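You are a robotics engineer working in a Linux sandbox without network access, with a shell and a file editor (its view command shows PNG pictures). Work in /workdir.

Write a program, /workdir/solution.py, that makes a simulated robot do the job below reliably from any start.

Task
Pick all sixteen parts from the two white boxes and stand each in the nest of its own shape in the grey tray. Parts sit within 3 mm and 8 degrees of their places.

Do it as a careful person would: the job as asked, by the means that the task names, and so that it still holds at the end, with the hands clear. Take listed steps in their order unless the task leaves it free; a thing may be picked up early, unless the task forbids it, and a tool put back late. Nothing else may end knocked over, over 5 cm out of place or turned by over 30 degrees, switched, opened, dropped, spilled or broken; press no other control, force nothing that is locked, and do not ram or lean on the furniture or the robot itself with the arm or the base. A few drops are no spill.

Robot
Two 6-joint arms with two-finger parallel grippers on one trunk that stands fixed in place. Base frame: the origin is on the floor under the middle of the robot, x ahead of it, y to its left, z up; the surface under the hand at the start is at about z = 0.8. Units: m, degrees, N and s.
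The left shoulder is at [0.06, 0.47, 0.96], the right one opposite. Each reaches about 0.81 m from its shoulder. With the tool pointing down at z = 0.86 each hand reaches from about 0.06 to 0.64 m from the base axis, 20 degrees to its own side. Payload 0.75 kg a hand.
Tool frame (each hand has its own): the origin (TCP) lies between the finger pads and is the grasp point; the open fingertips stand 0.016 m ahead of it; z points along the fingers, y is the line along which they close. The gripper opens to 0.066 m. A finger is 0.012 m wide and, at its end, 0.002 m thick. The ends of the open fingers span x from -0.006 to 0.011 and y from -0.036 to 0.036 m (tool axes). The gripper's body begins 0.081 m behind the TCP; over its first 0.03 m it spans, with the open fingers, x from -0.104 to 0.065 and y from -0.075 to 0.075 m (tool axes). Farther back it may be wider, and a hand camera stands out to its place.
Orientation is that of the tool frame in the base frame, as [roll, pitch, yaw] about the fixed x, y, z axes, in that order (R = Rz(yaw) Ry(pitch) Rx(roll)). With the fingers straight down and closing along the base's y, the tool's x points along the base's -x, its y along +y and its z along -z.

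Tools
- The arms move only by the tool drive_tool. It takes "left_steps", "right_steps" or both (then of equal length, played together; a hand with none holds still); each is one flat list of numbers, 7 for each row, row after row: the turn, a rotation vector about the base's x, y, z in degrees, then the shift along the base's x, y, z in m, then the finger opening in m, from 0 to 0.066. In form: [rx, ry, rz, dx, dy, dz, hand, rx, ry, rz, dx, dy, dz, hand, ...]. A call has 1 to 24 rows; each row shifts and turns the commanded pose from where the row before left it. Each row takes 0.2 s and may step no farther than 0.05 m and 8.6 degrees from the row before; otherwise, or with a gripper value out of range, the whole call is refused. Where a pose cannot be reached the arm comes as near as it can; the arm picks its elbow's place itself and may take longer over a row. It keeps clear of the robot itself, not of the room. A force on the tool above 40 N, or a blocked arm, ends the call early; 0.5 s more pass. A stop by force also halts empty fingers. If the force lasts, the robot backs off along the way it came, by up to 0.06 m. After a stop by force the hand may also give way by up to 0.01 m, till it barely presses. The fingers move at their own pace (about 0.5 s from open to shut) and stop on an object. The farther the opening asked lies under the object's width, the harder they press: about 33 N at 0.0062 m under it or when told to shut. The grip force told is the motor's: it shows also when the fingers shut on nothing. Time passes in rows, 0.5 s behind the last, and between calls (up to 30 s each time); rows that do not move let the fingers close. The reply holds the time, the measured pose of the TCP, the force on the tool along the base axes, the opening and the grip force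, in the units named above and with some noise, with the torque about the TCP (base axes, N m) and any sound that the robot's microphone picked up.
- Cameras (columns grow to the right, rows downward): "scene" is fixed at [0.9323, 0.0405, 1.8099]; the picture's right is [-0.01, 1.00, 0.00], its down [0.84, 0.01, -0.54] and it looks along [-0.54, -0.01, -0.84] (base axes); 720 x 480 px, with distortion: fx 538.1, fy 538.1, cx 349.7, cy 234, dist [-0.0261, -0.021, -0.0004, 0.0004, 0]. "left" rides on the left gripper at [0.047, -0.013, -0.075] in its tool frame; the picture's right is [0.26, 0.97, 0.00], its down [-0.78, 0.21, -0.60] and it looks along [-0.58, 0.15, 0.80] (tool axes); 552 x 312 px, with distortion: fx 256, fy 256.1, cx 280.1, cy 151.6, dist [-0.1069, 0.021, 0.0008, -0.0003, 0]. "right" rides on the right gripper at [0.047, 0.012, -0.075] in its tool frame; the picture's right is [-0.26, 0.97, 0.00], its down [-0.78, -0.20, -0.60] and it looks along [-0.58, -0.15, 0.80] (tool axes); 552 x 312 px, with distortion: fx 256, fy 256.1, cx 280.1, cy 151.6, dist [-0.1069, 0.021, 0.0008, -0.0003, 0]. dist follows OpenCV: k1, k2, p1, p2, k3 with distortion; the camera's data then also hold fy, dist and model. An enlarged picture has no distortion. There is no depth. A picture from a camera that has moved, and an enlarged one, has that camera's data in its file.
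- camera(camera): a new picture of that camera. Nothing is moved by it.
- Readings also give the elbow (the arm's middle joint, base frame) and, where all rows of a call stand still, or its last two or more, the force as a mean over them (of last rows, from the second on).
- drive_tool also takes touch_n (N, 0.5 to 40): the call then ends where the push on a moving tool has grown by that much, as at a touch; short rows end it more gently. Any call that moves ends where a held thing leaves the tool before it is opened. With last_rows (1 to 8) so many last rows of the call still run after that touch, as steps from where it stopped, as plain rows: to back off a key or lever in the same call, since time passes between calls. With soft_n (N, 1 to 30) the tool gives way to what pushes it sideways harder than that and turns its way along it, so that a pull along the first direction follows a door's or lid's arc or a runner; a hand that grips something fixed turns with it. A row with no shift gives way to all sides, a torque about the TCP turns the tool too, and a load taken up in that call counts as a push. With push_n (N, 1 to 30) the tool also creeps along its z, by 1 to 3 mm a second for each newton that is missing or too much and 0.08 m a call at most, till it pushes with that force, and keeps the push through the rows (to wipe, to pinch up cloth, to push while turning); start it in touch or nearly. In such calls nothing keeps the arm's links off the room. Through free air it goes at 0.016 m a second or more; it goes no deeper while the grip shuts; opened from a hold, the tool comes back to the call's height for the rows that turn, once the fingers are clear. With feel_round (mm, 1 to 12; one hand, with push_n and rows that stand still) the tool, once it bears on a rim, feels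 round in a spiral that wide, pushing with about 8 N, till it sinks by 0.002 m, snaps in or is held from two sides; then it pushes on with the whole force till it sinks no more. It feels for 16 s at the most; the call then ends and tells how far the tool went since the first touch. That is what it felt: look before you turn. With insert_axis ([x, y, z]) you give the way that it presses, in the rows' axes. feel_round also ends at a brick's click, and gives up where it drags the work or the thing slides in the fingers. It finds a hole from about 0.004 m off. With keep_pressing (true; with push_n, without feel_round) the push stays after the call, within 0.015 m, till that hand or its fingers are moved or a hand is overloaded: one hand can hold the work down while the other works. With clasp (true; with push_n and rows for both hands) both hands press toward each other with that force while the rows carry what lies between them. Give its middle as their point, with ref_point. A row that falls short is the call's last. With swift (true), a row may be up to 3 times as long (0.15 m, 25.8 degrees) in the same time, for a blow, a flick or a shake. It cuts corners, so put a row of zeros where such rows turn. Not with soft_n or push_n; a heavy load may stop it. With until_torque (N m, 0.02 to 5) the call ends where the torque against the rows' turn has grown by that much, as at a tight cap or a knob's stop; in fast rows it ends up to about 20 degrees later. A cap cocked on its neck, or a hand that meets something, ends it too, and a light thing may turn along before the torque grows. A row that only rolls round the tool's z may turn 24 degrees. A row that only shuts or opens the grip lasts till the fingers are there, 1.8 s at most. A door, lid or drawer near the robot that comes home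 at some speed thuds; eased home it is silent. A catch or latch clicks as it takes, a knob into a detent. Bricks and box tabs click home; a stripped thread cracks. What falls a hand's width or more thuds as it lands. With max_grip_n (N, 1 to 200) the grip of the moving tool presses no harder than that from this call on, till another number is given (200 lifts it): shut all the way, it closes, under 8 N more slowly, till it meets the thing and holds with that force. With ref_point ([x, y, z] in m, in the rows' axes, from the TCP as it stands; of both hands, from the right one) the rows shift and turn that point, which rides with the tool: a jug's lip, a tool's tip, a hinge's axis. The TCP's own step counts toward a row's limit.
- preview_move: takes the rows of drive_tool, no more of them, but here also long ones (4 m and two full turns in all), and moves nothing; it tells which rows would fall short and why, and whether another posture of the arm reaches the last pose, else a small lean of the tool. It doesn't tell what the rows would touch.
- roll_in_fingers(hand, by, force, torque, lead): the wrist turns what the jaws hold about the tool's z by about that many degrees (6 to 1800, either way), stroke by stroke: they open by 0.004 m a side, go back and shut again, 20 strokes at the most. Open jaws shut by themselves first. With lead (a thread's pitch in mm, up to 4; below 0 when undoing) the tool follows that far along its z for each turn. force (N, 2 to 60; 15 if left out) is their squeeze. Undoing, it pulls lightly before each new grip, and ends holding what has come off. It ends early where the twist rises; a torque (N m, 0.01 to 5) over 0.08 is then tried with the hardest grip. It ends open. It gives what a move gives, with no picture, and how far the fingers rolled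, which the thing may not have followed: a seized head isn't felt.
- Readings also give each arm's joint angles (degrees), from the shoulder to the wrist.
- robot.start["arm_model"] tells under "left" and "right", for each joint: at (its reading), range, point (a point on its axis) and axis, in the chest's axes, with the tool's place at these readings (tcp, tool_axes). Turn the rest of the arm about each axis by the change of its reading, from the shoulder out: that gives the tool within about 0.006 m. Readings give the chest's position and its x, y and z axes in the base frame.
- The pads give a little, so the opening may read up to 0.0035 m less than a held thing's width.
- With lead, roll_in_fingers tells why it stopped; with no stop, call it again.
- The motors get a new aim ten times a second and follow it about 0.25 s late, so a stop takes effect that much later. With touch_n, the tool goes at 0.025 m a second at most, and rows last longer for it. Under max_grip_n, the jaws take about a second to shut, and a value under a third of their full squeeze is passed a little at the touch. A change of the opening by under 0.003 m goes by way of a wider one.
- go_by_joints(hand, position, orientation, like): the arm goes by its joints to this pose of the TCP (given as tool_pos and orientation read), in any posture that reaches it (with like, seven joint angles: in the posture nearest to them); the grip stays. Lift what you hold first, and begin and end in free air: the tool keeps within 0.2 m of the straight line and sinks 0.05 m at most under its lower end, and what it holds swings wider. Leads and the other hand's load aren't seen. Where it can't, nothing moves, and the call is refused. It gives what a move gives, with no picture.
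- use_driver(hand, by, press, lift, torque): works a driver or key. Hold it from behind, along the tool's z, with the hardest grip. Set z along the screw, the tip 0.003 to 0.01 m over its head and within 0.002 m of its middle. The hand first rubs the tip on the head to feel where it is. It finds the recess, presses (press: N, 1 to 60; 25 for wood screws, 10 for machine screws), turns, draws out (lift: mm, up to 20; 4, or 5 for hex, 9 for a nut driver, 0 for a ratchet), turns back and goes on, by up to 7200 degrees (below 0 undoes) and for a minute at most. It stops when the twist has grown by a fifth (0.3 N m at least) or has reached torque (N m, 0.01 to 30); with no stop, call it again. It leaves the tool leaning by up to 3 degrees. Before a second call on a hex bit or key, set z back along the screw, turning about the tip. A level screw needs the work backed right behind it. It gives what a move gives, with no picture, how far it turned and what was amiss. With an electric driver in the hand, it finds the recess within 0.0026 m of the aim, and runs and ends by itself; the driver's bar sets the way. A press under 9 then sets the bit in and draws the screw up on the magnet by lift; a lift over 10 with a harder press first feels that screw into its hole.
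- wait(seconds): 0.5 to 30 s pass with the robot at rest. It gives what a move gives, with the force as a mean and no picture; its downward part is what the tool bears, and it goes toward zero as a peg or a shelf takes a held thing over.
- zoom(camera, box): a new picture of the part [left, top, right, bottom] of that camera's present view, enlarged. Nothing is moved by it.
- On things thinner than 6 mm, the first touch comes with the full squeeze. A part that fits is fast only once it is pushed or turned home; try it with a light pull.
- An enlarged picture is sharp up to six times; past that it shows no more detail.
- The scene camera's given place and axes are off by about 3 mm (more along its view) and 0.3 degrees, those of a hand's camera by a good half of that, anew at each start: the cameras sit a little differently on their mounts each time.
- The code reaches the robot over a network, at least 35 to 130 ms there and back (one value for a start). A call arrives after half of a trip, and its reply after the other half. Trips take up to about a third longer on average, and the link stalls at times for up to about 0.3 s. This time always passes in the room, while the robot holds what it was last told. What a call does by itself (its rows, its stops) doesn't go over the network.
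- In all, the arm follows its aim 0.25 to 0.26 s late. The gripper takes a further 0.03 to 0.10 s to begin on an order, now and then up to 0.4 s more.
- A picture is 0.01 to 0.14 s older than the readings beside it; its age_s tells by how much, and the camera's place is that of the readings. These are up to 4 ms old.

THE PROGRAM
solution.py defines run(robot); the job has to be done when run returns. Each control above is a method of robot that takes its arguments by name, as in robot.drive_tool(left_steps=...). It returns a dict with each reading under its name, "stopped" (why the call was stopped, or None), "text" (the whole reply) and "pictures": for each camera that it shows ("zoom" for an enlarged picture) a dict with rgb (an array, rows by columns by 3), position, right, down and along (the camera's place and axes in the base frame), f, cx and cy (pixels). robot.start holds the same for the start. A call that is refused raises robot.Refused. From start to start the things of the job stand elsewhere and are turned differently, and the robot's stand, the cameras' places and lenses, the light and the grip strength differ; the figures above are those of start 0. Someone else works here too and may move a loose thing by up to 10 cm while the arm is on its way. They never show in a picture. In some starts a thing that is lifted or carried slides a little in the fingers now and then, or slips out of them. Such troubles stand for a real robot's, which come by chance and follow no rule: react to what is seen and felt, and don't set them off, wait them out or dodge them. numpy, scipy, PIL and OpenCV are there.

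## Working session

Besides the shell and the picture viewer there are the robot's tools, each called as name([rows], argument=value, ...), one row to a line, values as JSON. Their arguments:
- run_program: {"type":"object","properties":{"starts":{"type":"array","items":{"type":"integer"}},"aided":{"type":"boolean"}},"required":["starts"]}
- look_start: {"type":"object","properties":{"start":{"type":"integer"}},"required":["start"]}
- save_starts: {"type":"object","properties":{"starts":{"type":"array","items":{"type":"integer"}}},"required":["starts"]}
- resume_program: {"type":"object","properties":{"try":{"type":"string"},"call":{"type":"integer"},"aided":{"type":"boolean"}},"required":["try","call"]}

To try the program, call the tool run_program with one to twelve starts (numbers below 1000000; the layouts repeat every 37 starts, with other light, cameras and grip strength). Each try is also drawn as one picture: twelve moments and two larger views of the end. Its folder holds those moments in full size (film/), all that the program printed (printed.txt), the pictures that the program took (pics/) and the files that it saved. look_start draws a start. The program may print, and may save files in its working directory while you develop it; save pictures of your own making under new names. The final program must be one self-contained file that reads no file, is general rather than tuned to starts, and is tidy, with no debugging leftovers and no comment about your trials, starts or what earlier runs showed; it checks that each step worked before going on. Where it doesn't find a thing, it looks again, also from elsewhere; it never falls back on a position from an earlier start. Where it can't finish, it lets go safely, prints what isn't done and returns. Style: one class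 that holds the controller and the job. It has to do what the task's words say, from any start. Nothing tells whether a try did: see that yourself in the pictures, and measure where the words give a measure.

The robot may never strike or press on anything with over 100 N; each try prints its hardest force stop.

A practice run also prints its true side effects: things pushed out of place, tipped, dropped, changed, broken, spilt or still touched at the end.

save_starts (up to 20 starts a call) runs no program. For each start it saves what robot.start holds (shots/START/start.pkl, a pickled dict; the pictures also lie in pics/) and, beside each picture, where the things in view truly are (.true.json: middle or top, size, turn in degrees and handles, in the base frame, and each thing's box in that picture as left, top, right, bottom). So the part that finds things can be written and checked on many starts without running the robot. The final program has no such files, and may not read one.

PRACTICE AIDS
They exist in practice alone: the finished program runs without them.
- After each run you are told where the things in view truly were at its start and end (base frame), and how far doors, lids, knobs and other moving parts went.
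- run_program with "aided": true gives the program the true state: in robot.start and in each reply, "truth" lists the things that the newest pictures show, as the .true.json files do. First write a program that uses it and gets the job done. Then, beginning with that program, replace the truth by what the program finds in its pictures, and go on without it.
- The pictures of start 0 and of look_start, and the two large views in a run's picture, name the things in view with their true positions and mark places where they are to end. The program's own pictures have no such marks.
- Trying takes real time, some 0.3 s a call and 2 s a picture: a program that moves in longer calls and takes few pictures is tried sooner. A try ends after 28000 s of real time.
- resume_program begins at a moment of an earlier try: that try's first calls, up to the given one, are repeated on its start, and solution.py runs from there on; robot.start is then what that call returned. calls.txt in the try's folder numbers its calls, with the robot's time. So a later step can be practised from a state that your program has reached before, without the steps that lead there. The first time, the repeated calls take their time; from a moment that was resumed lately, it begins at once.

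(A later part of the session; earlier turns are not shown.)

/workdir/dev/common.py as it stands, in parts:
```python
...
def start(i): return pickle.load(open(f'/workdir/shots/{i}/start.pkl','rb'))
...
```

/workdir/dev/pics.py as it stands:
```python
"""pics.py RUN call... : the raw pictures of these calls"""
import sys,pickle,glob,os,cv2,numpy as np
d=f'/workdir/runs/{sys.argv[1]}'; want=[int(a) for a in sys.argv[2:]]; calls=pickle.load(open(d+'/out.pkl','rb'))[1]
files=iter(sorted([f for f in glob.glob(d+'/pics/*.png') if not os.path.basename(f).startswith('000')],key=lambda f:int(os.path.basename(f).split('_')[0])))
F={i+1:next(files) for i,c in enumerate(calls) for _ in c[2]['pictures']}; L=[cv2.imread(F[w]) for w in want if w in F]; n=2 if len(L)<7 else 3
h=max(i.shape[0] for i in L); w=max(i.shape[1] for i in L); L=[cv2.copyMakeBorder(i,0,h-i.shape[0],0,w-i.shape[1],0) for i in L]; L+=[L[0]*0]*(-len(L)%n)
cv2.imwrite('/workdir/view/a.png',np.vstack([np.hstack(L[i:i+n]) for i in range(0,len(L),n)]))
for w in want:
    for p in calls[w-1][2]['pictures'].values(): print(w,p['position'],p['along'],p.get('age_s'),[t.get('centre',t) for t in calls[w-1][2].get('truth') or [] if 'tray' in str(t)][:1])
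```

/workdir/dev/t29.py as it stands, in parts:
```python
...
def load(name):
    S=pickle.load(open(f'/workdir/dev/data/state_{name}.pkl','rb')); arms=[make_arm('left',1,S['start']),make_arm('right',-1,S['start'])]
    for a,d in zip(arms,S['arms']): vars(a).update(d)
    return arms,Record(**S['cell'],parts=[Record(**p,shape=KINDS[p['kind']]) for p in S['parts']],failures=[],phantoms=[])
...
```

run_program(starts=[113,132,134,138,141,122,133,126], aided=false)

```text
start 113: the program ran to its end; ended at 740 s after 511 calls; force stops 0; side effects: none; picture: runs/024_start113/film.png
truly, at the start (base frame, m): grey nest tray middle [0.51, 0.06, 0.811], turned -90.0 degrees; hex spacer middle [0.698, -0.143, 0.818], turned -119.0 degrees; hex spacer middle [0.578, 0.463, 0.822], turned 78.0 degrees; hex spacer middle [0.474, 0.453, 0.822], turned -90.0 degrees; round billet middle [0.384, 0.374, 0.819], turned -38.0 degrees; round billet middle [0.39, 0.536, 0.819], turned -158.0 degrees; guide pin middle [0.549, 0.561, 0.821], turned 162.0 degrees; guide pin middle [0.563, 0.302, 0.825], turned -41.0 degrees; square block middle [0.601, -0.423, 0.82], turned -125.0 degrees; square block middle [0.426, -0.396, 0.82], turned -159.0 degrees; corner stop middle [0.462, 0.556, 0.818], turned 75.0 degrees; corner stop middle [0.499, -0.431, 0.818], turned -164.0 degrees; clamp wedge middle [0.533, 0.442, 0.822], turned -83.0 degrees; clamp wedge middle [0.366, -0.054, 0.818], turned 62.0 degrees; feed cam middle [0.651, -0.141, 0.818], turned -100.0 degrees; feed cam middle [0.454, -0.321, 0.822], turned 13.0 degrees
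truly, at the end (base frame, m): grey nest tray middle [0.504, 0.089, 0.811], turned -90.0 degrees; hex spacer middle [0.56, 0.09, 0.826], turned -120.0 degrees; hex spacer middle [0.448, 0.062, 0.826], turned -30.0 degrees; hex spacer middle [0.503, 0.202, 0.826], turned -60.0 degrees; round billet middle [0.504, 0.089, 0.827], turned -73.0 degrees; round billet middle [0.448, 0.23, 0.827], turned 159.0 degrees; guide pin middle [0.504, 0.146, 0.829], turned 116.0 degrees; guide pin middle [0.448, 0.006, 0.829], turned -63.0 degrees; square block middle [0.504, 0.034, 0.828], turned 1.0 degrees; square block middle [0.505, -0.023, 0.828], turned 180.0 degrees; corner stop middle [0.557, 0.032, 0.826], turned -180.0 degrees; corner stop middle [0.451, -0.053, 0.826], turned -89.0 degrees; clamp wedge middle [0.446, 0.174, 0.826], turned 90.0 degrees; clamp wedge middle [0.56, 0.145, 0.826], turned -180.0 degrees; feed cam middle [0.565, 0.202, 0.826], turned -90.0 degrees; feed cam middle [0.56, -0.026, 0.826], turned -180.0 degrees
Looking again, because the tray has moved.
All sixteen parts stand in their nests.

start 132: the program ran to its end; ended at 821 s after 554 calls; force stops 0; side effects: none; picture: runs/024_start132/film.png
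truly, at the start (base frame, m): grey nest tray middle [0.571, -0.043, 0.811], turned -95.0 degrees; hex spacer middle [0.726, -0.23, 0.818], turned -53.0 degrees; hex spacer middle [0.427, 0.243, 0.818], turned 18.0 degrees; hex spacer middle [0.638, 0.422, 0.818], turned -120.0 degrees; round billet middle [0.553, 0.442, 0.819], turned 69.0 degrees; round billet middle [0.553, 0.242, 0.823], turned 72.0 degrees; guide pin middle [0.678, 0.302, 0.821], turned -101.0 degrees; guide pin middle [0.652, 0.205, 0.825], turned -11.0 degrees; square block middle [0.621, -0.556, 0.82], turned -124.0 degrees; square block middle [0.49, -0.495, 0.82], turned 121.0 degrees; corner stop middle [0.432, 0.07, 0.818], turned 115.0 degrees; corner stop middle [0.514, -0.286, 0.822], turned 127.0 degrees; clamp wedge middle [0.498, 0.241, 0.822], turned -167.0 degrees; clamp wedge middle [0.686, -0.488, 0.818], turned -156.0 degrees; feed cam middle [0.565, -0.482, 0.818], turned 18.0 degrees; feed cam middle [0.64, -0.4, 0.822], turned -58.0 degrees
truly, at the end (base frame, m): grey nest tray middle [0.571, -0.043, 0.811], turned -95.0 degrees; hex spacer middle [0.626, -0.049, 0.826], turned -5.0 degrees; hex spacer middle [0.581, 0.068, 0.826], turned -66.0 degrees; hex spacer middle [0.512, -0.065, 0.826], turned -96.0 degrees; round billet middle [0.528, 0.101, 0.827], turned 0.0 degrees; round billet middle [0.571, -0.044, 0.827], turned 151.0 degrees; guide pin middle [0.577, 0.013, 0.829], turned -168.0 degrees; guide pin middle [0.507, -0.122, 0.829], turned -51.0 degrees; square block middle [0.561, -0.155, 0.828], turned -95.0 degrees; square block middle [0.566, -0.099, 0.828], turned 85.0 degrees; corner stop middle [0.618, -0.106, 0.826], turned 175.0 degrees; corner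 stop middle [0.505, -0.181, 0.826], turned -95.0 degrees; clamp wedge middle [0.631, 0.007, 0.826], turned 176.0 degrees; clamp wedge middle [0.522, 0.045, 0.826], turned 85.0 degrees; feed cam middle [0.616, -0.164, 0.826], turned 176.0 degrees; feed cam middle [0.641, 0.064, 0.826], turned -95.0 degrees
Looking again, because the left arm was stopped (stopped in row 8 (left hand): the held thing left the tool; the commanded pose is now the measured one).
All sixteen parts stand in their nests.

start 134: the program ran to its end; ended at 835 s after 571 calls; force stops 0; side effects: none; picture: runs/024_start134/film.png
truly, at the start (base frame, m): grey nest tray middle [0.483, -0.096, 0.811], turned -91.0 degrees; hex spacer middle [0.387, -0.328, 0.822], turned -39.0 degrees; hex spacer middle [0.342, 0.185, 0.818], turned -19.0 degrees; hex spacer middle [0.553, 0.381, 0.818], turned 97.0 degrees; round billet middle [0.331, 0.285, 0.819], turned 59.0 degrees; round billet middle [0.351, 0.379, 0.819], turned -71.0 degrees; guide pin middle [0.549, 0.154, 0.825], turned 4.0 degrees; guide pin middle [0.457, 0.295, 0.825], turned 82.0 degrees; square block middle [0.33, -0.354, 0.82], turned -111.0 degrees; square block middle [0.493, -0.532, 0.82], turned 81.0 degrees; corner stop middle [0.448, 0.399, 0.818], turned 26.0 degrees; corner stop middle [0.386, -0.596, 0.818], turned -90.0 degrees; clamp wedge middle [0.395, 0.273, 0.822], turned -98.0 degrees; clamp wedge middle [0.604, -0.379, 0.813], turned 2.0 degrees; feed cam middle [0.605, -0.488, 0.818], turned -15.0 degrees; feed cam middle [0.4, -0.482, 0.822], turned -138.0 degrees
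truly, at the end (base frame, m): grey nest tray middle [0.483, -0.096, 0.811], turned -91.0 degrees; hex spacer middle [0.426, -0.124, 0.826], turned -30.0 degrees; hex spacer middle [0.539, -0.097, 0.826], turned -60.0 degrees; hex spacer middle [0.485, 0.016, 0.826], turned 59.0 degrees; round billet middle [0.484, -0.097, 0.827], turned 51.0 degrees; round billet middle [0.429, 0.043, 0.827], turned -95.0 degrees; guide pin middle [0.484, -0.041, 0.829], turned -31.0 degrees; guide pin middle [0.426, -0.18, 0.829], turned 68.0 degrees; square block middle [0.481, -0.209, 0.828], turned -91.0 degrees; square block middle [0.483, -0.152, 0.828], turned -1.0 degrees; corner stop middle [0.536, -0.155, 0.826], turned 180.0 degrees; corner stop middle [0.429, -0.238, 0.826], turned -90.0 degrees; clamp wedge middle [0.427, -0.011, 0.826], turned 89.0 degrees; clamp wedge middle [0.54, -0.042, 0.826], turned -180.0 degrees; feed cam middle [0.546, 0.015, 0.826], turned -91.0 degrees; feed cam middle [0.538, -0.213, 0.826], turned -178.0 degrees
Looking again, because the feed cam is not where it was seen.
All sixteen parts stand in their nests.

start 138: the program ran to its end; ended at 912 s after 602 calls; force stops 0; side effects: none; picture: runs/024_start138/film.png
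truly, at the start (base frame, m): grey nest tray middle [0.522, 0.001, 0.811], turned -93.0 degrees; hex spacer middle [0.422, -0.218, 0.822], turned 6.0 degrees; hex spacer middle [0.485, 0.512, 0.818], turned -82.0 degrees; hex spacer middle [0.543, 0.271, 0.822], turned 166.0 degrees; round billet middle [0.609, 0.508, 0.819], turned 79.0 degrees; round billet middle [0.376, 0.387, 0.819], turned -108.0 degrees; guide pin middle [0.513, 0.207, 0.821], turned -10.0 degrees; guide pin middle [0.373, 0.323, 0.821], turned 85.0 degrees; square block middle [0.437, -0.299, 0.824], turned 114.0 degrees; square block middle [0.58, -0.267, 0.824], turned 67.0 degrees; corner stop middle [0.411, 0.49, 0.818], turned -52.0 degrees; corner stop middle [0.421, -0.46, 0.818], turned 137.0 degrees; clamp wedge middle [0.477, 0.251, 0.822], turned -79.0 degrees; clamp wedge middle [0.605, -0.475, 0.818], turned -140.0 degrees; feed cam middle [0.659, -0.233, 0.818], turned -108.0 degrees; feed cam middle [0.385, -0.076, 0.818], turned -178.0 degrees
truly, at the end (base frame, m): grey nest tray middle [0.522, 0.001, 0.811], turned -93.0 degrees; hex spacer middle [0.578, -0.003, 0.826], turned 118.0 degrees; hex spacer middle [0.465, -0.024, 0.826], turned -93.0 degrees; hex spacer middle [0.527, 0.113, 0.826], turned 117.0 degrees; round billet middle [0.522, 0.001, 0.827], turned 15.0 degrees; round billet middle [0.474, 0.143, 0.827], turned -127.0 degrees; guide pin middle [0.462, -0.08, 0.829], turned -148.0 degrees; guide pin middle [0.525, 0.056, 0.829], turned 57.0 degrees; square block middle [0.517, -0.111, 0.828], turned 87.0 degrees; square block middle [0.519, -0.056, 0.828], turned 177.0 degrees; corner stop middle [0.573, -0.06, 0.826], turned 177.0 degrees; corner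 stop middle [0.461, -0.139, 0.826], turned -93.0 degrees; clamp wedge middle [0.47, 0.087, 0.826], turned 87.0 degrees; clamp wedge middle [0.581, 0.053, 0.826], turned 177.0 degrees; feed cam middle [0.588, 0.109, 0.826], turned -93.0 degrees; feed cam middle [0.573, -0.118, 0.826], turned 178.0 degrees
Looking again, because the clamp wedge is not where it was seen.
Looking again, because the fingers did not get round the pusher head.
Looking again, because the way to the pusher head is blocked.
All sixteen parts stand in their nests.

start 141: the program ran to its end; ended at 1182 s after 769 calls; force stops 1, the hardest at 51 N; side effects: none; picture: runs/024_start141/film.png
truly, at the start (base frame, m): grey nest tray middle [0.36, -0.04, 0.811], turned -90.0 degrees; hex spacer middle [0.232, -0.216, 0.818], turned 129.0 degrees; hex spacer middle [0.225, 0.274, 0.818], turned -173.0 degrees; hex spacer middle [0.418, 0.209, 0.822], turned -51.0 degrees; round billet middle [0.298, 0.327, 0.823], turned -22.0 degrees; round billet middle [0.427, 0.316, 0.823], turned 54.0 degrees; guide pin middle [0.358, 0.439, 0.821], turned 65.0 degrees; guide pin middle [0.273, 0.23, 0.825], turned 57.0 degrees; square block middle [0.432, -0.512, 0.82], turned 12.0 degrees; square block middle [0.628, -0.232, 0.82], turned -28.0 degrees; corner stop middle [0.441, 0.431, 0.818], turned 43.0 degrees; corner stop middle [0.34, -0.357, 0.822], turned 37.0 degrees; clamp wedge middle [0.339, 0.203, 0.822], turned 36.0 degrees; clamp wedge middle [0.313, -0.287, 0.822], turned 166.0 degrees; feed cam middle [0.24, -0.443, 0.818], turned 100.0 degrees; feed cam middle [0.501, -0.443, 0.818], turned 163.0 degrees
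truly, at the end (base frame, m): grey nest tray middle [0.36, -0.04, 0.811], turned -90.0 degrees; hex spacer middle [0.304, -0.068, 0.826], turned 91.0 degrees; hex spacer middle [0.416, -0.04, 0.826], turned 180.0 degrees; hex spacer middle [0.36, 0.072, 0.826], turned -60.0 degrees; round billet middle [0.43, 0.302, 0.823], turned -13.0 degrees; guide pin middle [0.361, 0.015, 0.829], turned 6.0 degrees; guide pin middle [0.304, -0.124, 0.829], turned 92.0 degrees; square block middle [0.361, -0.096, 0.828], turned -180.0 degrees; square block middle [0.628, -0.232, 0.82], turned -28.0 degrees; corner stop middle [0.413, -0.099, 0.826], turned -180.0 degrees; corner stop middle [0.306, -0.183, 0.826], turned -90.0 degrees; clamp wedge middle [0.303, 0.044, 0.826], turned 89.0 degrees; clamp wedge middle [0.416, 0.015, 0.826], turned -179.0 degrees; feed cam middle [0.415, -0.157, 0.826], turned 180.0 degrees; feed cam middle [0.501, -0.443, 0.818], turned 163.0 degrees; pusher head middle [0.304, -0.012, 0.83], turned 90.0 degrees
Looking again, because the hex spacer is not in the fingers.
Looking again, because the round billet has turned too far in the fingers.
Looking again, because the round billet is not where it was seen.
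Looking again, because the left arm was stopped (stopped in row 4 (left hand): the force on the tool passed its limit at 51 N (the readings are from after the stop); the commanded pose is now the measured one).
Looking again, because the round billet has turned too far in the fingers.
Looking again, because the round billet has turned too far in the fingers.
Looking again, because the round billet has turned too far in the fingers.
Looking again, because the round billet is not where it was seen.
Looking again, because the round billet has turned too far in the fingers.
Looking again, because the round billet has turned too far in the fingers.
Looking again, because the round billet has turned too far in the fingers.
Looking again, because the round billet has turned too far in the fingers.
Not done: no part in the nest for round billet, square block, round billet, feed cam

start 122: the program ran to its end; ended at 1018 s after 658 calls; force stops 0; side effects: none; picture: runs/024_start122/film.png
truly, at the start (base frame, m): grey nest tray middle [0.553, -0.075, 0.811], turned -93.0 degrees; hex spacer middle [0.68, -0.422, 0.822], turned -58.0 degrees; hex spacer middle [0.474, 0.291, 0.822], turned 15.0 degrees; hex spacer middle [0.548, 0.405, 0.818], turned 36.0 degrees; round billet middle [0.428, 0.243, 0.819], turned 174.0 degrees; round billet middle [0.53, 0.287, 0.823], turned 179.0 degrees; guide pin middle [0.578, 0.227, 0.825], turned 1.0 degrees; guide pin middle [0.68, 0.218, 0.821], turned -89.0 degrees; square block middle [0.429, -0.487, 0.82], turned -109.0 degrees; square block middle [0.696, -0.259, 0.82], turned -45.0 degrees; corner stop middle [0.474, 0.364, 0.818], turned -93.0 degrees; corner stop middle [0.493, -0.35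, 0.822], turned -172.0 degrees; clamp wedge middle [0.535, 0.186, 0.822], turned 56.0 degrees; clamp wedge middle [0.46, -0.577, 0.818], turned -59.0 degrees; feed cam middle [0.514, -0.42, 0.822], turned -44.0 degrees; feed cam middle [0.638, -0.323, 0.822], turned -96.0 degrees
truly, at the end (base frame, m): grey nest tray middle [0.553, -0.075, 0.811], turned -93.0 degrees; hex spacer middle [0.608, -0.077, 0.826], turned 116.0 degrees; hex spacer middle [0.495, -0.1, 0.826], turned 147.0 degrees; hex spacer middle [0.56, 0.037, 0.826], turned -4.0 degrees; round billet middle [0.552, -0.075, 0.827], turned 170.0 degrees; round billet middle [0.504, 0.068, 0.827], turned 161.0 degrees; guide pin middle [0.493, -0.155, 0.829], turned -16.0 degrees; guide pin middle [0.556, -0.02, 0.829], turned -137.0 degrees; square block middle [0.546, -0.186, 0.828], turned -93.0 degrees; square block middle [0.55, -0.131, 0.828], turned -93.0 degrees; corner stop middle [0.603, -0.137, 0.826], turned 177.0 degrees; corner stop middle [0.49, -0.214, 0.826], turned -93.0 degrees; clamp wedge middle [0.5, 0.012, 0.826], turned 86.0 degrees; clamp wedge middle [0.612, -0.023, 0.826], turned 176.0 degrees; feed cam middle [0.602, -0.195, 0.826], turned 177.0 degrees; feed cam middle [0.62, 0.033, 0.826], turned -94.0 degrees
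Looking again, because the hex spacer is not in the fingers.
Looking again, because the hex spacer is not where it was seen.
Looking again, because the hex spacer is not where it was seen.
Looking again, because the hex spacer is not where it was seen.
All sixteen parts stand in their nests.

start 133: the program ran to its end; ended at 764 s after 545 calls; force stops 0; side effects: none; picture: runs/024_start133/film.png
truly, at the start (base frame, m): grey nest tray middle [0.46, 0.06, 0.811], turned -90.0 degrees; hex spacer middle [0.532, -0.402, 0.818], turned 134.0 degrees; hex spacer middle [0.388, 0.526, 0.818], turned 101.0 degrees; hex spacer middle [0.451, 0.373, 0.822], turned 7.0 degrees; round billet middle [0.401, 0.326, 0.823], turned 3.0 degrees; round billet middle [0.551, 0.527, 0.819], turned 65.0 degrees; guide pin middle [0.561, 0.257, 0.821], turned -11.0 degrees; guide pin middle [0.514, 0.316, 0.825], turned 89.0 degrees; square block middle [0.51, -0.262, 0.824], turned 63.0 degrees; square block middle [0.694, -0.175, 0.82], turned 75.0 degrees; corner stop middle [0.344, 0.161, 0.818], turned -1.0 degrees; corner stop middle [0.393, -0.306, 0.822], turned 175.0 degrees; clamp wedge middle [0.388, 0.384, 0.822], turned 176.0 degrees; clamp wedge middle [0.464, -0.292, 0.822], turned 0.0 degrees; feed cam middle [0.606, -0.117, 0.818], turned 88.0 degrees; feed cam middle [0.457, -0.4, 0.818], turned -132.0 degrees
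truly, at the end (base frame, m): grey nest tray middle [0.46, 0.06, 0.811], turned -90.0 degrees; hex spacer middle [0.516, 0.061, 0.826], turned 119.0 degrees; hex spacer middle [0.405, 0.032, 0.826], turned 90.0 degrees; hex spacer middle [0.46, 0.171, 0.826], turned -60.0 degrees; round billet middle [0.461, 0.06, 0.827], turned -27.0 degrees; round billet middle [0.405, 0.199, 0.827], turned 7.0 degrees; guide pin middle [0.404, -0.024, 0.829], turned 5.0 degrees; guide pin middle [0.46, 0.115, 0.829], turned 55.0 degrees; square block middle [0.46, -0.052, 0.828], turned 90.0 degrees; square block middle [0.46, 0.004, 0.828], turned -180.0 degrees; corner stop middle [0.514, 0.001, 0.826], turned -180.0 degrees; corner stop middle [0.406, -0.083, 0.826], turned -89.0 degrees; clamp wedge middle [0.403, 0.144, 0.826], turned 89.0 degrees; clamp wedge middle [0.516, 0.114, 0.826], turned 180.0 degrees; feed cam middle [0.521, 0.172, 0.826], turned -90.0 degrees; feed cam middle [0.516, -0.057, 0.826], turned -179.0 degrees
Looking again, because the hex spacer is not where it was seen.
All sixteen parts stand in their nests.

start 126: the program ran to its end; ended at 608 s after 428 calls; force stops 0; side effects: none; picture: runs/024_start126/film.png
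truly, at the start (base frame, m): grey nest tray middle [0.375, 0.0, 0.811], turned -91.0 degrees; hex spacer middle [0.571, -0.192, 0.818], turned -154.0 degrees; hex spacer middle [0.399, 0.355, 0.822], turned 59.0 degrees; hex spacer middle [0.235, 0.099, 0.818], turned 28.0 degrees; round billet middle [0.426, 0.239, 0.823], turned -63.0 degrees; round billet middle [0.415, 0.293, 0.823], turned 147.0 degrees; guide pin middle [0.272, 0.209, 0.821], turned -122.0 degrees; guide pin middle [0.337, 0.518, 0.821], turned -14.0 degrees; square block middle [0.382, -0.478, 0.82], turned 21.0 degrees; square block middle [0.358, -0.283, 0.824], turned -117.0 degrees; corner stop middle [0.275, 0.509, 0.818], turned -5.0 degrees; corner stop middle [0.309, -0.294, 0.822], turned -79.0 degrees; clamp wedge middle [0.252, -0.004, 0.818], turned 74.0 degrees; clamp wedge middle [0.3, -0.447, 0.818], turned 67.0 degrees; feed cam middle [0.474, -0.447, 0.818], turned 125.0 degrees; feed cam middle [0.376, -0.37, 0.822], turned 40.0 degrees
truly, at the end (base frame, m): grey nest tray middle [0.375, 0.0, 0.811], turned -91.0 degrees; hex spacer middle [0.432, -0.001, 0.826], turned -121.0 degrees; hex spacer middle [0.377, 0.112, 0.826], turned -1.0 degrees; hex spacer middle [0.319, -0.027, 0.826], turned 29.0 degrees; round billet middle [0.376, 0.0, 0.827], turned -46.0 degrees; round billet middle [0.321, 0.141, 0.827], turned 139.0 degrees; guide pin middle [0.318, -0.083, 0.829], turned -179.0 degrees; guide pin middle [0.376, 0.056, 0.829], turned -68.0 degrees; square block middle [0.374, -0.057, 0.828], turned 90.0 degrees; square block middle [0.373, -0.112, 0.828], turned 179.0 degrees; corner stop middle [0.428, -0.06, 0.826], turned 179.0 degrees; corner stop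 middle [0.319, -0.141, 0.826], turned -91.0 degrees; clamp wedge middle [0.319, 0.086, 0.826], turned 89.0 degrees; clamp wedge middle [0.433, 0.054, 0.826], turned 180.0 degrees; feed cam middle [0.438, 0.112, 0.826], turned -91.0 degrees; feed cam middle [0.429, -0.117, 0.826], turned 179.0 degrees
All sixteen parts stand in their nests.
```

```bash
cd /workdir; grep -h "END rss" runs/024*/log.txt | tr '\n' ' '; echo; dev/S 024_start141 200 2000 170
```

```text
[511 740s c70] END rss 200 [658 1018s c232] END rss 216 [428 607s c38] END rss 183 [554 821s c95] END rss 209 [545 764s c90] END rss 225 [571 835s c121] END rss 207 [602 912s c294] END rss 214 [769 1182s c631] END rss 219 
[205 MOVE right square block [ 438.4 -519.9] nest 7 w 26 cost 0 0 lean [0, 0]
[234 MOVE right corner stop [ 344.9 -370.2] nest 0 w 30 cost 0 0 lean [0, 0]
[254 MOVE left hex spacer [223.2 264.7] nest 13 w 22 cost 0 1 lean [15, 15]
[273 MOVE left clamp wedge [353. 202.4] nest 4 w 26 cost 2 0 lean [8, 7]
[295 MOVE right clamp wedge [ 316.8 -296.3] nest 14 w 26 cost 3 2 lean [15, 15]
[320 MOVE right feed cam [ 249.5 -452. ] nest 11 w 34 cost 8 0 lean [7, 8]
[338 MOVE left guide pin [286.2 224.8] nest 1 w 18 cost 7 2 lean [22, 22]
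[361 MOVE left corner stop [437.9 421. ] nest 12 w 30 cost 11 8 lean [30, 30]
[392 MOVE left round billet [418.6 267.8] nest 5 w 30 cost 6 19 lean [30, 60]
[395 MOVE left round billet [421.4 270.3] nest 5 w 30 cost 25 14 lean [34, 53]
[418 FAIL drive the left arm was stopped 4 the force on the tool passed its limit at 51 N (the readings are from after the stop)
[445 SURVEY filled 12 round 420,301 t0 s106; squar 632,-238 t0 s79; round 284,348 t85 s77; feed 508,-447 t0 s67 MISSING []
[445 MOVE left round billet [419.8 300.9] nest 5 w 30 cost 0 0 lean [0, 0]
[463 FAIL insert the round billet has turned too far in the fingers 
[489 SURVEY filled 12 round 403,223 t0 s94; round 283,346 t88 s79; squar 632,-238 t0 s79; feed 508,-447 t0 s66 MISSING []
[489 MOVE left round billet [402.8 222.9] nest 5 w 30 cost 0 0 lean [0, 0]
[509 FAIL insert the round billet has turned too far in the fingers 
[515 FAIL see_load the round billet is not seen in the fingers 0/39
[538 SURVEY filled 12 round 395,221 t0 s90; squar 632,-238 t0 s80; feed 508,-447 t0 s66; round 283,348 t87 s65 MISSING []
[538 MOVE left round billet [394.7 221.1] nest 5 w 30 cost 0 0 lean [0, 0]
[556 FAIL insert the round billet has turned too far in the fingers 
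[582 SURVEY filled 12 squar 632,-238 t0 s80; round 401,222 t79 s80; feed 508,-447 t0 s65; round 642,259 t84 s60 MISSING []
[582 MOVE left round billet [400.6 222.4] nest 5 w 30 cost 8 9 lean [35, 45]
[585 FAIL see_part the round billet is not where it was seen 0
[602 SURVEY filled 12 squar 632,-238 t0 s78; round 403,223 t0 s92; round 284,348 t85 s76; feed 508,-447 t0 s65 MISSING []
[602 MOVE left round billet [403.5 223. ] nest 5 w 30 cost 0 0 lean [0, 0]
[620 FAIL insert the round billet has turned too far in the fingers 
[646 SURVEY filled 12 squar 632,-238 t0 s80; round 403,223 t0 s87; feed 508,-447 t0 s66; round 281,348 t86 s64 MISSING []
[646 MOVE left round billet [402.7 222.8] nest 5 w 30 cost 0 0 lean [0, 0]
[666 FAIL insert the round billet has turned too far in the fingers 
[693 SURVEY filled 12 squar 632,-238 t0 s81; round 283,347 t90 s76; round 404,226 t0 s91; feed 508,-447 t0 s67 MISSING []
[693 MOVE left round billet [403.8 226.4] nest 5 w 30 cost 0 0 lean [0, 0]
[711 FAIL insert the round billet has turned too far in the fingers 
[737 SURVEY filled 12 round 428,296 t0 s101; squar 632,-238 t0 s79; round 284,348 t85 s78; feed 508,-447 t0 s66 MISSING []
[737 MOVE left round billet [427.9 295.6] nest 5 w 30 cost 0 0 lean [0, 0]
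[755 FAIL insert the round billet has turned too far in the fingers 
```

```bash
cd /workdir && dev/S 024_start141 0 205 200; dev/L 024_start141 452 464 | cut -c1-140; dev/P 024_start141 455 464; dev/P 024_start141 425 436
```

```text
[17 SURVEY filled 0 corne 345,-370 t0 s95; clamp 317,-296 t0 s94; corne 438,421 t0 s93; clamp 339,195 t0 s92; hex s 236,-226 t0 s92; hex s 418,201 t0 s87; pushe 516,-215 t0 s84; squar 438,-520 t0 s83;
[45 MOVE left round billet [425.6 308.7] nest 5 w 30 cost 0 0 lean [0, 0]
[65 MOVE left guide pin [355.2 430.9] nest 9 w 18 cost 0 0 lean [0, 0]
[85 MOVE left hex spacer [417.5 201.4] nest 10 w 22 cost 0 0 lean [0, 0]
[105 MOVE right hex spacer [ 235.6 -226.1] nest 2 w 22 cost 0 0 lean [0, 0]
[118 FAIL see_load the hex spacer is not in the fingers 
[136 SURVEY filled 3 corne 345,-370 t0 s95; clamp 317,-296 t0 s94; corne 438,421 t0 s93; clamp 339,194 t0 s92; squar 438,-520 t0 s86; hex s 223,265 t0 s85; pushe 516,-215 t0 s84; guide 272,221 t0 s83;
[136 MOVE left round billet [296.2 318.7] nest 5 w 30 cost 0 0 lean [0, 0]
[156 FAIL insert the round billet has turned too far in the fingers 
[167 FAIL see_part the round billet is not where it was seen 0
[185 SURVEY filled 3 clamp 353,202 t0 s111; corne 345,-370 t0 s96; guide 286,225 t0 s95; clamp 317,-296 t0 s94; corne 438,421 t0 s93; round 419,268 t90 s92; hex s 223,265 t0 s91; squar 438,-520 t0 s85
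[185 MOVE right pusher head [ 516.2 -214.7] nest 3 w 16 cost 0 0 lean [0, 0]
[205 MOVE right square block [ 438.4 -519.9] nest 7 w 26 cost 0 0 lean [0, 0]
[452 REPLY None ['stops so far: 1, the hardest at 51 N']
[452 steer [-0.6 1. -1.1 0.1 0.2 0. ]
[453 load 84/83 [ 0.2 0. 0.1 0. 0.1 -0. ] w 28.90
[454 REPLY None ['stops so far: 1, the hardest at 51 N']
[454 travel [ 0.6 -0.7 -1.8 0. 0.3 -0.2]
[455 load 58/64 [0. 0. 0. 0. 0. 0.] w 28.90
[455 tray 54 0.90 [-0.5 -0.3 0.1 -0. ] miss [ 0.9 -0.3 40.8 0.1 0.4 -0. ]
[456 REPLY None ['stops so far: 1, the hardest at 51 N']
[456 steer [ 4.1 -5.7 17.4 -2. -1.2 0.3]
[457 load 40/64 [ 1.9 -0. -3. 1.6 9.5 -0. ] w 28.90
[457 tray 59 0.85 [-0.5 -0.6 -0.1 -0.1] miss [ 2.3 -2.4 24.5 5.4 5. -0. ]
[458 REPLY None ['stops so far: 1, the hardest at 51 N']
[458 steer [ 3.9 -5.6 18.4 -2.1 -1.5 0.4]
[459 load 41/55 [ 1.2 -0.1 -2.9 1.5 7.8 -0. ] w 28.90
[459 tray 53 0.82 [-0.1 0.3 0.1 -0. ] miss [ 2.2 -3.9 24.9 3.8 3.8 -0. ]
[460 REPLY None ['stops so far: 1, the hardest at 51 N']
[460 steer [ 3.6 -6.9 17.3 -2.7 -1.5 0.3]
[461 load 0/60 [-0.2 0.3 -3.9 -0.1 8.3 0.5] w 28.90
[461 tray 28 0.71 [-0.3 -0.1 0. -0.1] miss [ 2.9 -5. 25. 4.5 2.7 0. ]
[462 REPLY None ['stops so far: 1, the hardest at 51 N']
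[462 steer [ 5.3 -8.2 15.8 -2.4 -1.2 0.3]
[463 load 42/52 [-1.3 -0.1 -4.8 -1.8 8.5 1.3] w 28.90
[463 tray 17 0.58 [0. 0. 0. 0.] miss [ 4.2 -6. 24.7 6. 1.5 0. ]
[463 FAIL insert the round billet has turned too far in the fingers 
455l 457l 459l 461l 463l
425l 430l 432s 433z 434z 435z 436z
```

```bash
cd /workdir && dev/L 024_start141 56 65 | cut -c1-140 | grep -v steer; dev/L 024_start141 112 136 | cut -c1-140| grep -v "steer\|travel"; python dev/pics.py 024_start141 433 455 >/dev/null
```

```text
[57 load 73/77 [ 0.2 -0.1 -0.1 0.2 0.5 0. ] w 28.90
[57 tray 164 0.79 [-0.7 -0.3 0.2 -0.1] miss [0.9 0.5 5.7 0.6 0.3 0. ]
[59 load 81/79 [ 0. 0. 0. 0. -0. 0.] w 28.90
[59 tray 166 0.81 [ 0.2 0.4 -0. -0.1] miss [-0. -0.4 3.9 0.2 0.4 0. ]
[60 PRESS [ 0.3 -1. -8.1 -0.2 0.2 0.1] F [1.4, -0.3, 0.9]
[61 load 75/74 [ 0. 0. -0. -0. 0. -0.] w 28.90
[61 tray 163 0.81 [-0.1 -0.2 0.2 -0. ] miss [ 0.4 -0.8 -8.3 -0.1 0.2 -0. ]
[62 PRESS [ 0.2 -0.6 -13.4 -0. 0.3 -0.1] F [-0.9, -0.2, 6.1]
[65 tray 271 0.81 [1.1 0.1 0.1 0.1] 
[65 seated 5 round billet True 70 [ 0.3 -0.3 2.4]
[65 MOVE left guide pin [355.2 430.9] nest 9 w 18 cost 0.00 0.00 lean [0, 0] q5 [7, -3]
[114 load 78/84 [-0.7 0.3 0.6 0.1 -0.2 1.6] w 21.80
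[116 load 83/83 [-0. 0.1 -0. -0. 0.1 -0. ] w 21.80
[116 tray 176 0.87 [-0. -0.2 -0.1 -0.1] miss [-1.4 -1.3 42.5 -0.2 0.4 0.5]
[118 FAIL see_load the hex spacer is not in the fingers 
[124 seated 2 hex spacer True 0/80 [-0.1 -0.2 -0.2]
[124 seated 5 round billet False 0/0 [0. 0. 0.]
[124 seated 9 guide pin True 0/83 [ 0.3 -0.5 -0.9]
[124 seated 10 hex spacer True 71 [-0.7 -0.2 -0.2]
[136 SURVEY tray [362.8 -48. ] filled 3 corne 345,-370 t0 s95; clamp 317,-296 t0 s94; corne 438,421 t0 s93; clamp 339,194 t0 s92; squar 438,
[136 MOVE left round billet [296.2 318.7] nest 5 w 30 cost 0.00 0.00 lean [0, 0] q5 [-3, -2]
```

View /workdir/view/a.png

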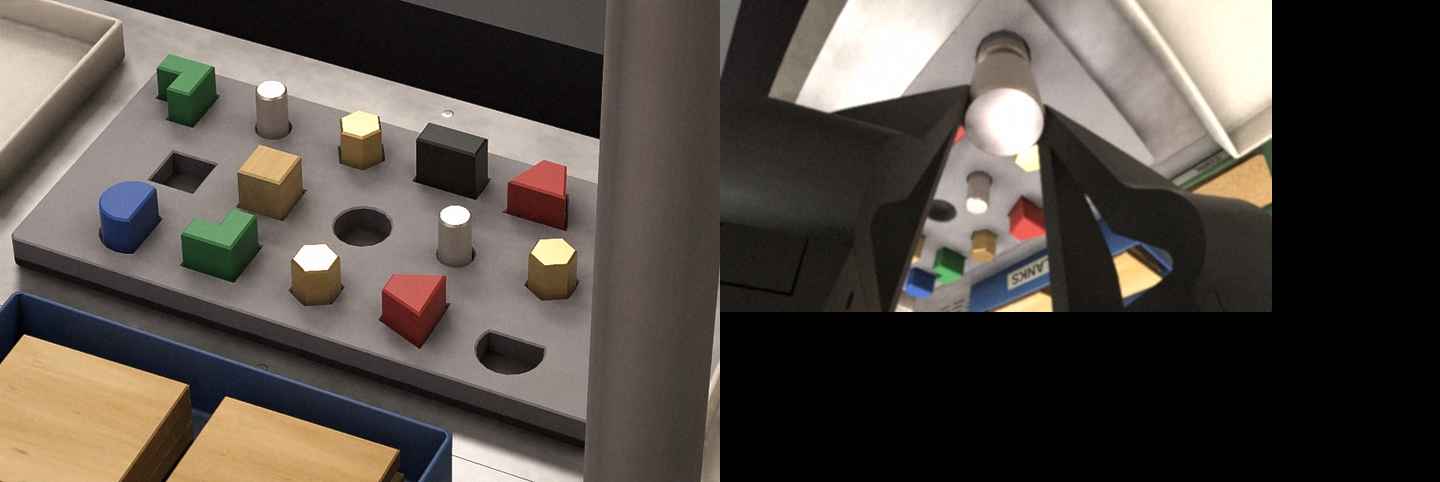

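```bash
cd /workdir && dev/P 024_start141 1 8; python dev/pics.py 024_start141 4 432 >/dev/null; ls shots | tr '\n' ' '
```

```text
4s 5z 6z 7z 8z
0 1 10 11 12 13 14 15 16 17 18 19 2 20 21 22 23 24 25 26 27 28 29 3 30 31 32 33 34 35 36 37 38 39 4 5 6 7 8 9 
```

View /workdir/view/a.png

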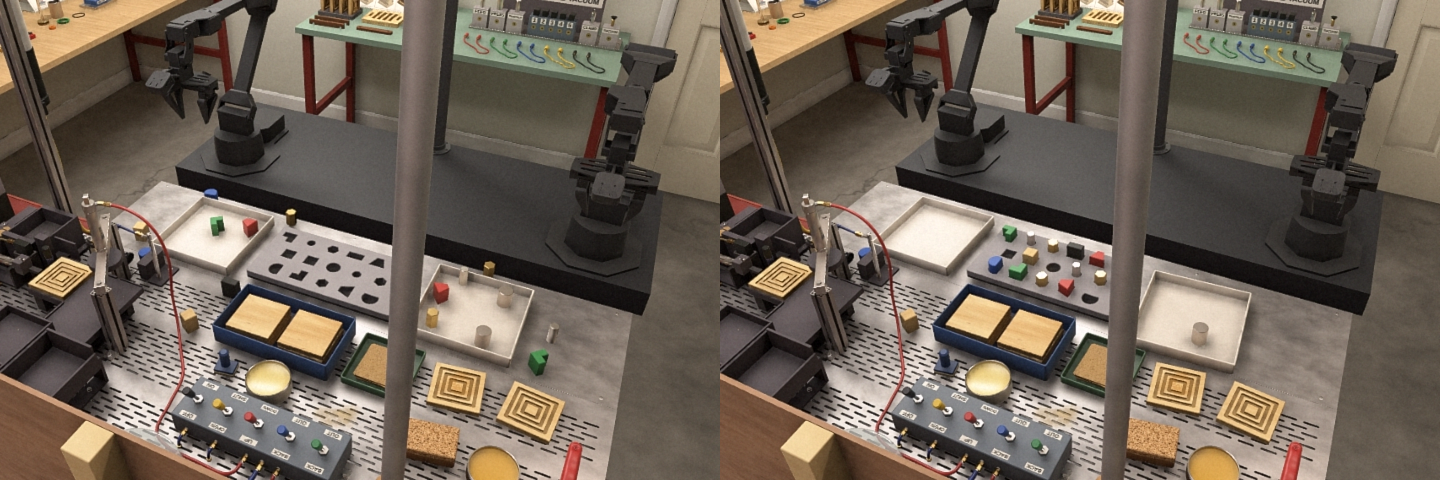

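save_starts(starts=[200,201,202,203,204,205,206,207,208,209,210,211,212,213,214,215,216,217,218,219])

```text
shots/200: start.pkl, pics/000_scene.true.json, pics/000_right.true.json, pics/000_left.true.json
shots/201: start.pkl, pics/000_scene.true.json, pics/000_right.true.json, pics/000_left.true.json
shots/202: start.pkl, pics/000_scene.true.json, pics/000_right.true.json, pics/000_left.true.json
shots/203: start.pkl, pics/000_scene.true.json, pics/000_right.true.json, pics/000_left.true.json
shots/204: start.pkl, pics/000_scene.true.json, pics/000_right.true.json, pics/000_left.true.json
shots/205: start.pkl, pics/000_scene.true.json, pics/000_right.true.json, pics/000_left.true.json
shots/206: start.pkl, pics/000_scene.true.json, pics/000_right.true.json, pics/000_left.true.json
shots/207: start.pkl, pics/000_scene.true.json, pics/000_right.true.json, pics/000_left.true.json
shots/208: start.pkl, pics/000_scene.true.json, pics/000_right.true.json, pics/000_left.true.json
shots/209: start.pkl, pics/000_scene.true.json, pics/000_right.true.json, pics/000_left.true.json
shots/210: start.pkl, pics/000_scene.true.json, pics/000_right.true.json, pics/000_left.true.json
shots/211: start.pkl, pics/000_scene.true.json, pics/000_right.true.json, pics/000_left.true.json
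shots/212: start.pkl, pics/000_scene.true.json, pics/000_right.true.json, pics/000_left.true.json
shots/213: start.pkl, pics/000_scene.true.json, pics/000_right.true.json, pics/000_left.true.json
shots/214: start.pkl, pics/000_scene.true.json, pics/000_right.true.json, pics/000_left.true.json
shots/215: start.pkl, pics/000_scene.true.json, pics/000_right.true.json, pics/000_left.true.json
shots/216: start.pkl, pics/000_scene.true.json, pics/000_right.true.json, pics/000_left.true.json
shots/217: start.pkl, pics/000_scene.true.json, pics/000_right.true.json, pics/000_left.true.json
shots/218: start.pkl, pics/000_scene.true.json, pics/000_right.true.json, pics/000_left.true.json
shots/219: start.pkl, pics/000_scene.true.json, pics/000_right.true.json, pics/000_left.true.json
```

```bash
cd /workdir && cat > dev/mont.py <<'E'
import sys,cv2,numpy as np
L=[]
for s in sys.argv[1:]:
    im=cv2.resize(cv2.imread(f'/workdir/shots/{s}/pics/000_scene.png'),(384,256),interpolation=cv2.INTER_AREA); cv2.putText(im,s,(3,18),0,.6,(0,255,255),2); L.append(im)
L+=[L[0]*0]*(-len(L)%5); cv2.imwrite('/workdir/view/a.png',np.vstack([np.hstack(L[i:i+5]) for i in range(0,len(L),5)]))
E
python dev/mont.py $(seq 200 219); python - <<'E'
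import pickle,numpy as np
np.set_printoptions(precision=2,suppress=True)
for s in range(200,220):
    a,b=(pickle.load(open(f'/workdir/shots/{t}/start.pkl','rb'))['pictures']['scene'] for t in (s,s%37))
    print(s,s%37,np.array(a['position']),round(a['f']),np.array(b['position']),round(b['f']))
print(pickle.load(open('/workdir/runs/024_start141/out.pkl','rb'))[0]['pictures']['scene']['position'])
E
```

```text
200 15 [-0.25  0.67  1.52] 627 [ 1.02 -0.42  1.5 ] 596
201 16 [ 0.69 -0.51  1.78] 494 [ 0.97 -0.33  1.67] 582
202 17 [ 0.88 -0.53  1.6 ] 534 [ 1.08 -0.02  1.64] 543
203 18 [ 0.96 -0.4   1.69] 493 [ 0.88 -0.54  1.67] 479
204 19 [ 0.94 -0.34  1.73] 611 [0.79 0.74 1.61] 474
205 20 [1.14 0.45 1.49] 576 [ 0.96 -0.21  1.77] 555
206 21 [1.23 0.28 1.59] 554 [0.68 0.5  1.8 ] 421
207 22 [0.85 0.5  1.74] 531 [0.53 0.74 1.68] 476
208 23 [ 0.89 -0.61  1.66] 496 [1.11 0.09 1.64] 516
209 24 [1.26 0.17 1.52] 575 [0.8  0.5  1.71] 522
210 25 [0.79 0.59 1.65] 529 [0.72 0.47 1.78] 521
211 26 [ 1.06 -0.43  1.61] 608 [1.02 0.32 1.57] 556
212 27 [ 0.55 -0.64  1.74] 456 [1.06 0.59 1.55] 560
213 28 [0.93 0.36 1.65] 603 [1.17 0.75 1.66] 646
214 29 [ 0.83 -0.35  1.79] 520 [0.99 0.01 1.74] 601
215 30 [0.99 0.57 1.98] 646 [0.75 0.48 1.71] 586
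216 31 [ 1.01 -0.29  1.76] 556 [ 1.01 -0.68  1.53] 505
217 32 [0.51 0.47 1.76] 456 [ 1.32 -0.52  1.89] 646
218 33 [0.77 0.47 1.68] 496 [ 1.06 -0.06  1.63] 577
219 34 [1.03 0.25 1.6 ] 646 [ 0.93 -0.31  1.71] 609
[1.32 0.45 1.75]
```

View /workdir/view/a.png

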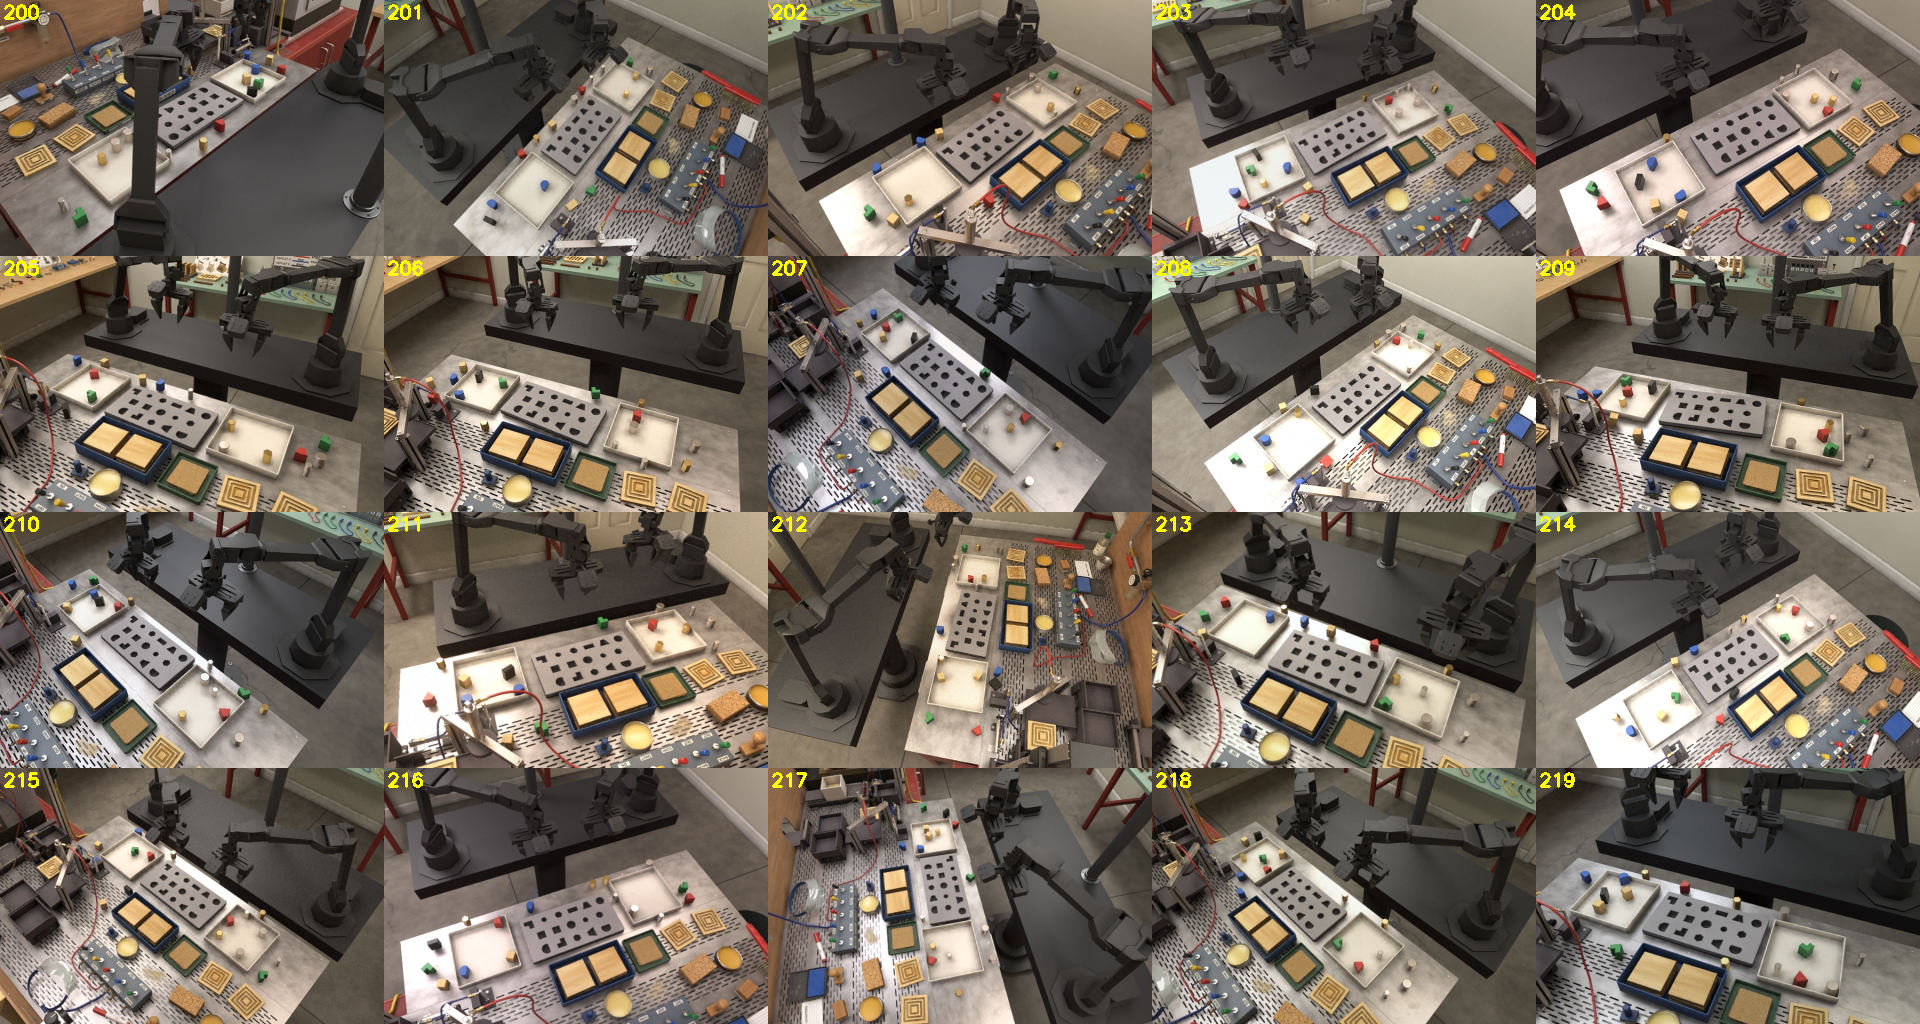

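save_starts(starts=[220,221,222,223,224,225,226,227,228,229,230,231,232,233,234,235,236,237,238,239])

```text
shots/220: start.pkl, pics/000_scene.true.json, pics/000_right.true.json, pics/000_left.true.json
shots/221: start.pkl, pics/000_scene.true.json, pics/000_right.true.json, pics/000_left.true.json
shots/222: start.pkl, pics/000_scene.true.json, pics/000_right.true.json, pics/000_left.true.json
shots/223: start.pkl, pics/000_scene.true.json, pics/000_right.true.json, pics/000_left.true.json
shots/224: start.pkl, pics/000_scene.true.json, pics/000_right.true.json, pics/000_left.true.json
shots/225: start.pkl, pics/000_scene.true.json, pics/000_right.true.json, pics/000_left.true.json
shots/226: start.pkl, pics/000_scene.true.json, pics/000_right.true.json, pics/000_left.true.json
shots/227: start.pkl, pics/000_scene.true.json, pics/000_right.true.json, pics/000_left.true.json
shots/228: start.pkl, pics/000_scene.true.json, pics/000_right.true.json, pics/000_left.true.json
shots/229: start.pkl, pics/000_scene.true.json, pics/000_right.true.json, pics/000_left.true.json
shots/230: start.pkl, pics/000_scene.true.json, pics/000_right.true.json, pics/000_left.true.json
shots/231: start.pkl, pics/000_scene.true.json, pics/000_right.true.json, pics/000_left.true.json
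shots/232: start.pkl, pics/000_scene.true.json, pics/000_right.true.json, pics/000_left.true.json
shots/233: start.pkl, pics/000_scene.true.json, pics/000_right.true.json, pics/000_left.true.json
shots/234: start.pkl, pics/000_scene.true.json, pics/000_right.true.json, pics/000_left.true.json
shots/235: start.pkl, pics/000_scene.true.json, pics/000_right.true.json, pics/000_left.true.json
shots/236: start.pkl, pics/000_scene.true.json, pics/000_right.true.json, pics/000_left.true.json
shots/237: start.pkl, pics/000_scene.true.json, pics/000_right.true.json, pics/000_left.true.json
shots/238: start.pkl, pics/000_scene.true.json, pics/000_right.true.json, pics/000_left.true.json
shots/239: start.pkl, pics/000_scene.true.json, pics/000_right.true.json, pics/000_left.true.json
```

save_starts(starts=[240,241,242,243,244,245,246,247,248,249,250,251,252,253,254,255,256,257,258,259])

```text
shots/240: start.pkl, pics/000_scene.true.json, pics/000_right.true.json, pics/000_left.true.json
shots/241: start.pkl, pics/000_scene.true.json, pics/000_right.true.json, pics/000_left.true.json
shots/242: start.pkl, pics/000_scene.true.json, pics/000_right.true.json, pics/000_left.true.json
shots/243: start.pkl, pics/000_scene.true.json, pics/000_right.true.json, pics/000_left.true.json
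shots/244: start.pkl, pics/000_scene.true.json, pics/000_right.true.json, pics/000_left.true.json
shots/245: start.pkl, pics/000_scene.true.json, pics/000_right.true.json, pics/000_left.true.json
shots/246: start.pkl, pics/000_scene.true.json, pics/000_right.true.json, pics/000_left.true.json
shots/247: start.pkl, pics/000_scene.true.json, pics/000_right.true.json, pics/000_left.true.json
shots/248: start.pkl, pics/000_scene.true.json, pics/000_right.true.json, pics/000_left.true.json
shots/249: start.pkl, pics/000_scene.true.json, pics/000_right.true.json, pics/000_left.true.json
shots/250: start.pkl, pics/000_scene.true.json, pics/000_right.true.json, pics/000_left.true.json
shots/251: start.pkl, pics/000_scene.true.json, pics/000_right.true.json, pics/000_left.true.json
shots/252: start.pkl, pics/000_scene.true.json, pics/000_right.true.json, pics/000_left.true.json
shots/253: start.pkl, pics/000_scene.true.json, pics/000_right.true.json, pics/000_left.true.json
shots/254: start.pkl, pics/000_scene.true.json, pics/000_right.true.json, pics/000_left.true.json
shots/255: start.pkl, pics/000_scene.true.json, pics/000_right.true.json, pics/000_left.true.json
shots/256: start.pkl, pics/000_scene.true.json, pics/000_right.true.json, pics/000_left.true.json
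shots/257: start.pkl, pics/000_scene.true.json, pics/000_right.true.json, pics/000_left.true.json
shots/258: start.pkl, pics/000_scene.true.json, pics/000_right.true.json, pics/000_left.true.json
shots/259: start.pkl, pics/000_scene.true.json, pics/000_right.true.json, pics/000_left.true.json
```

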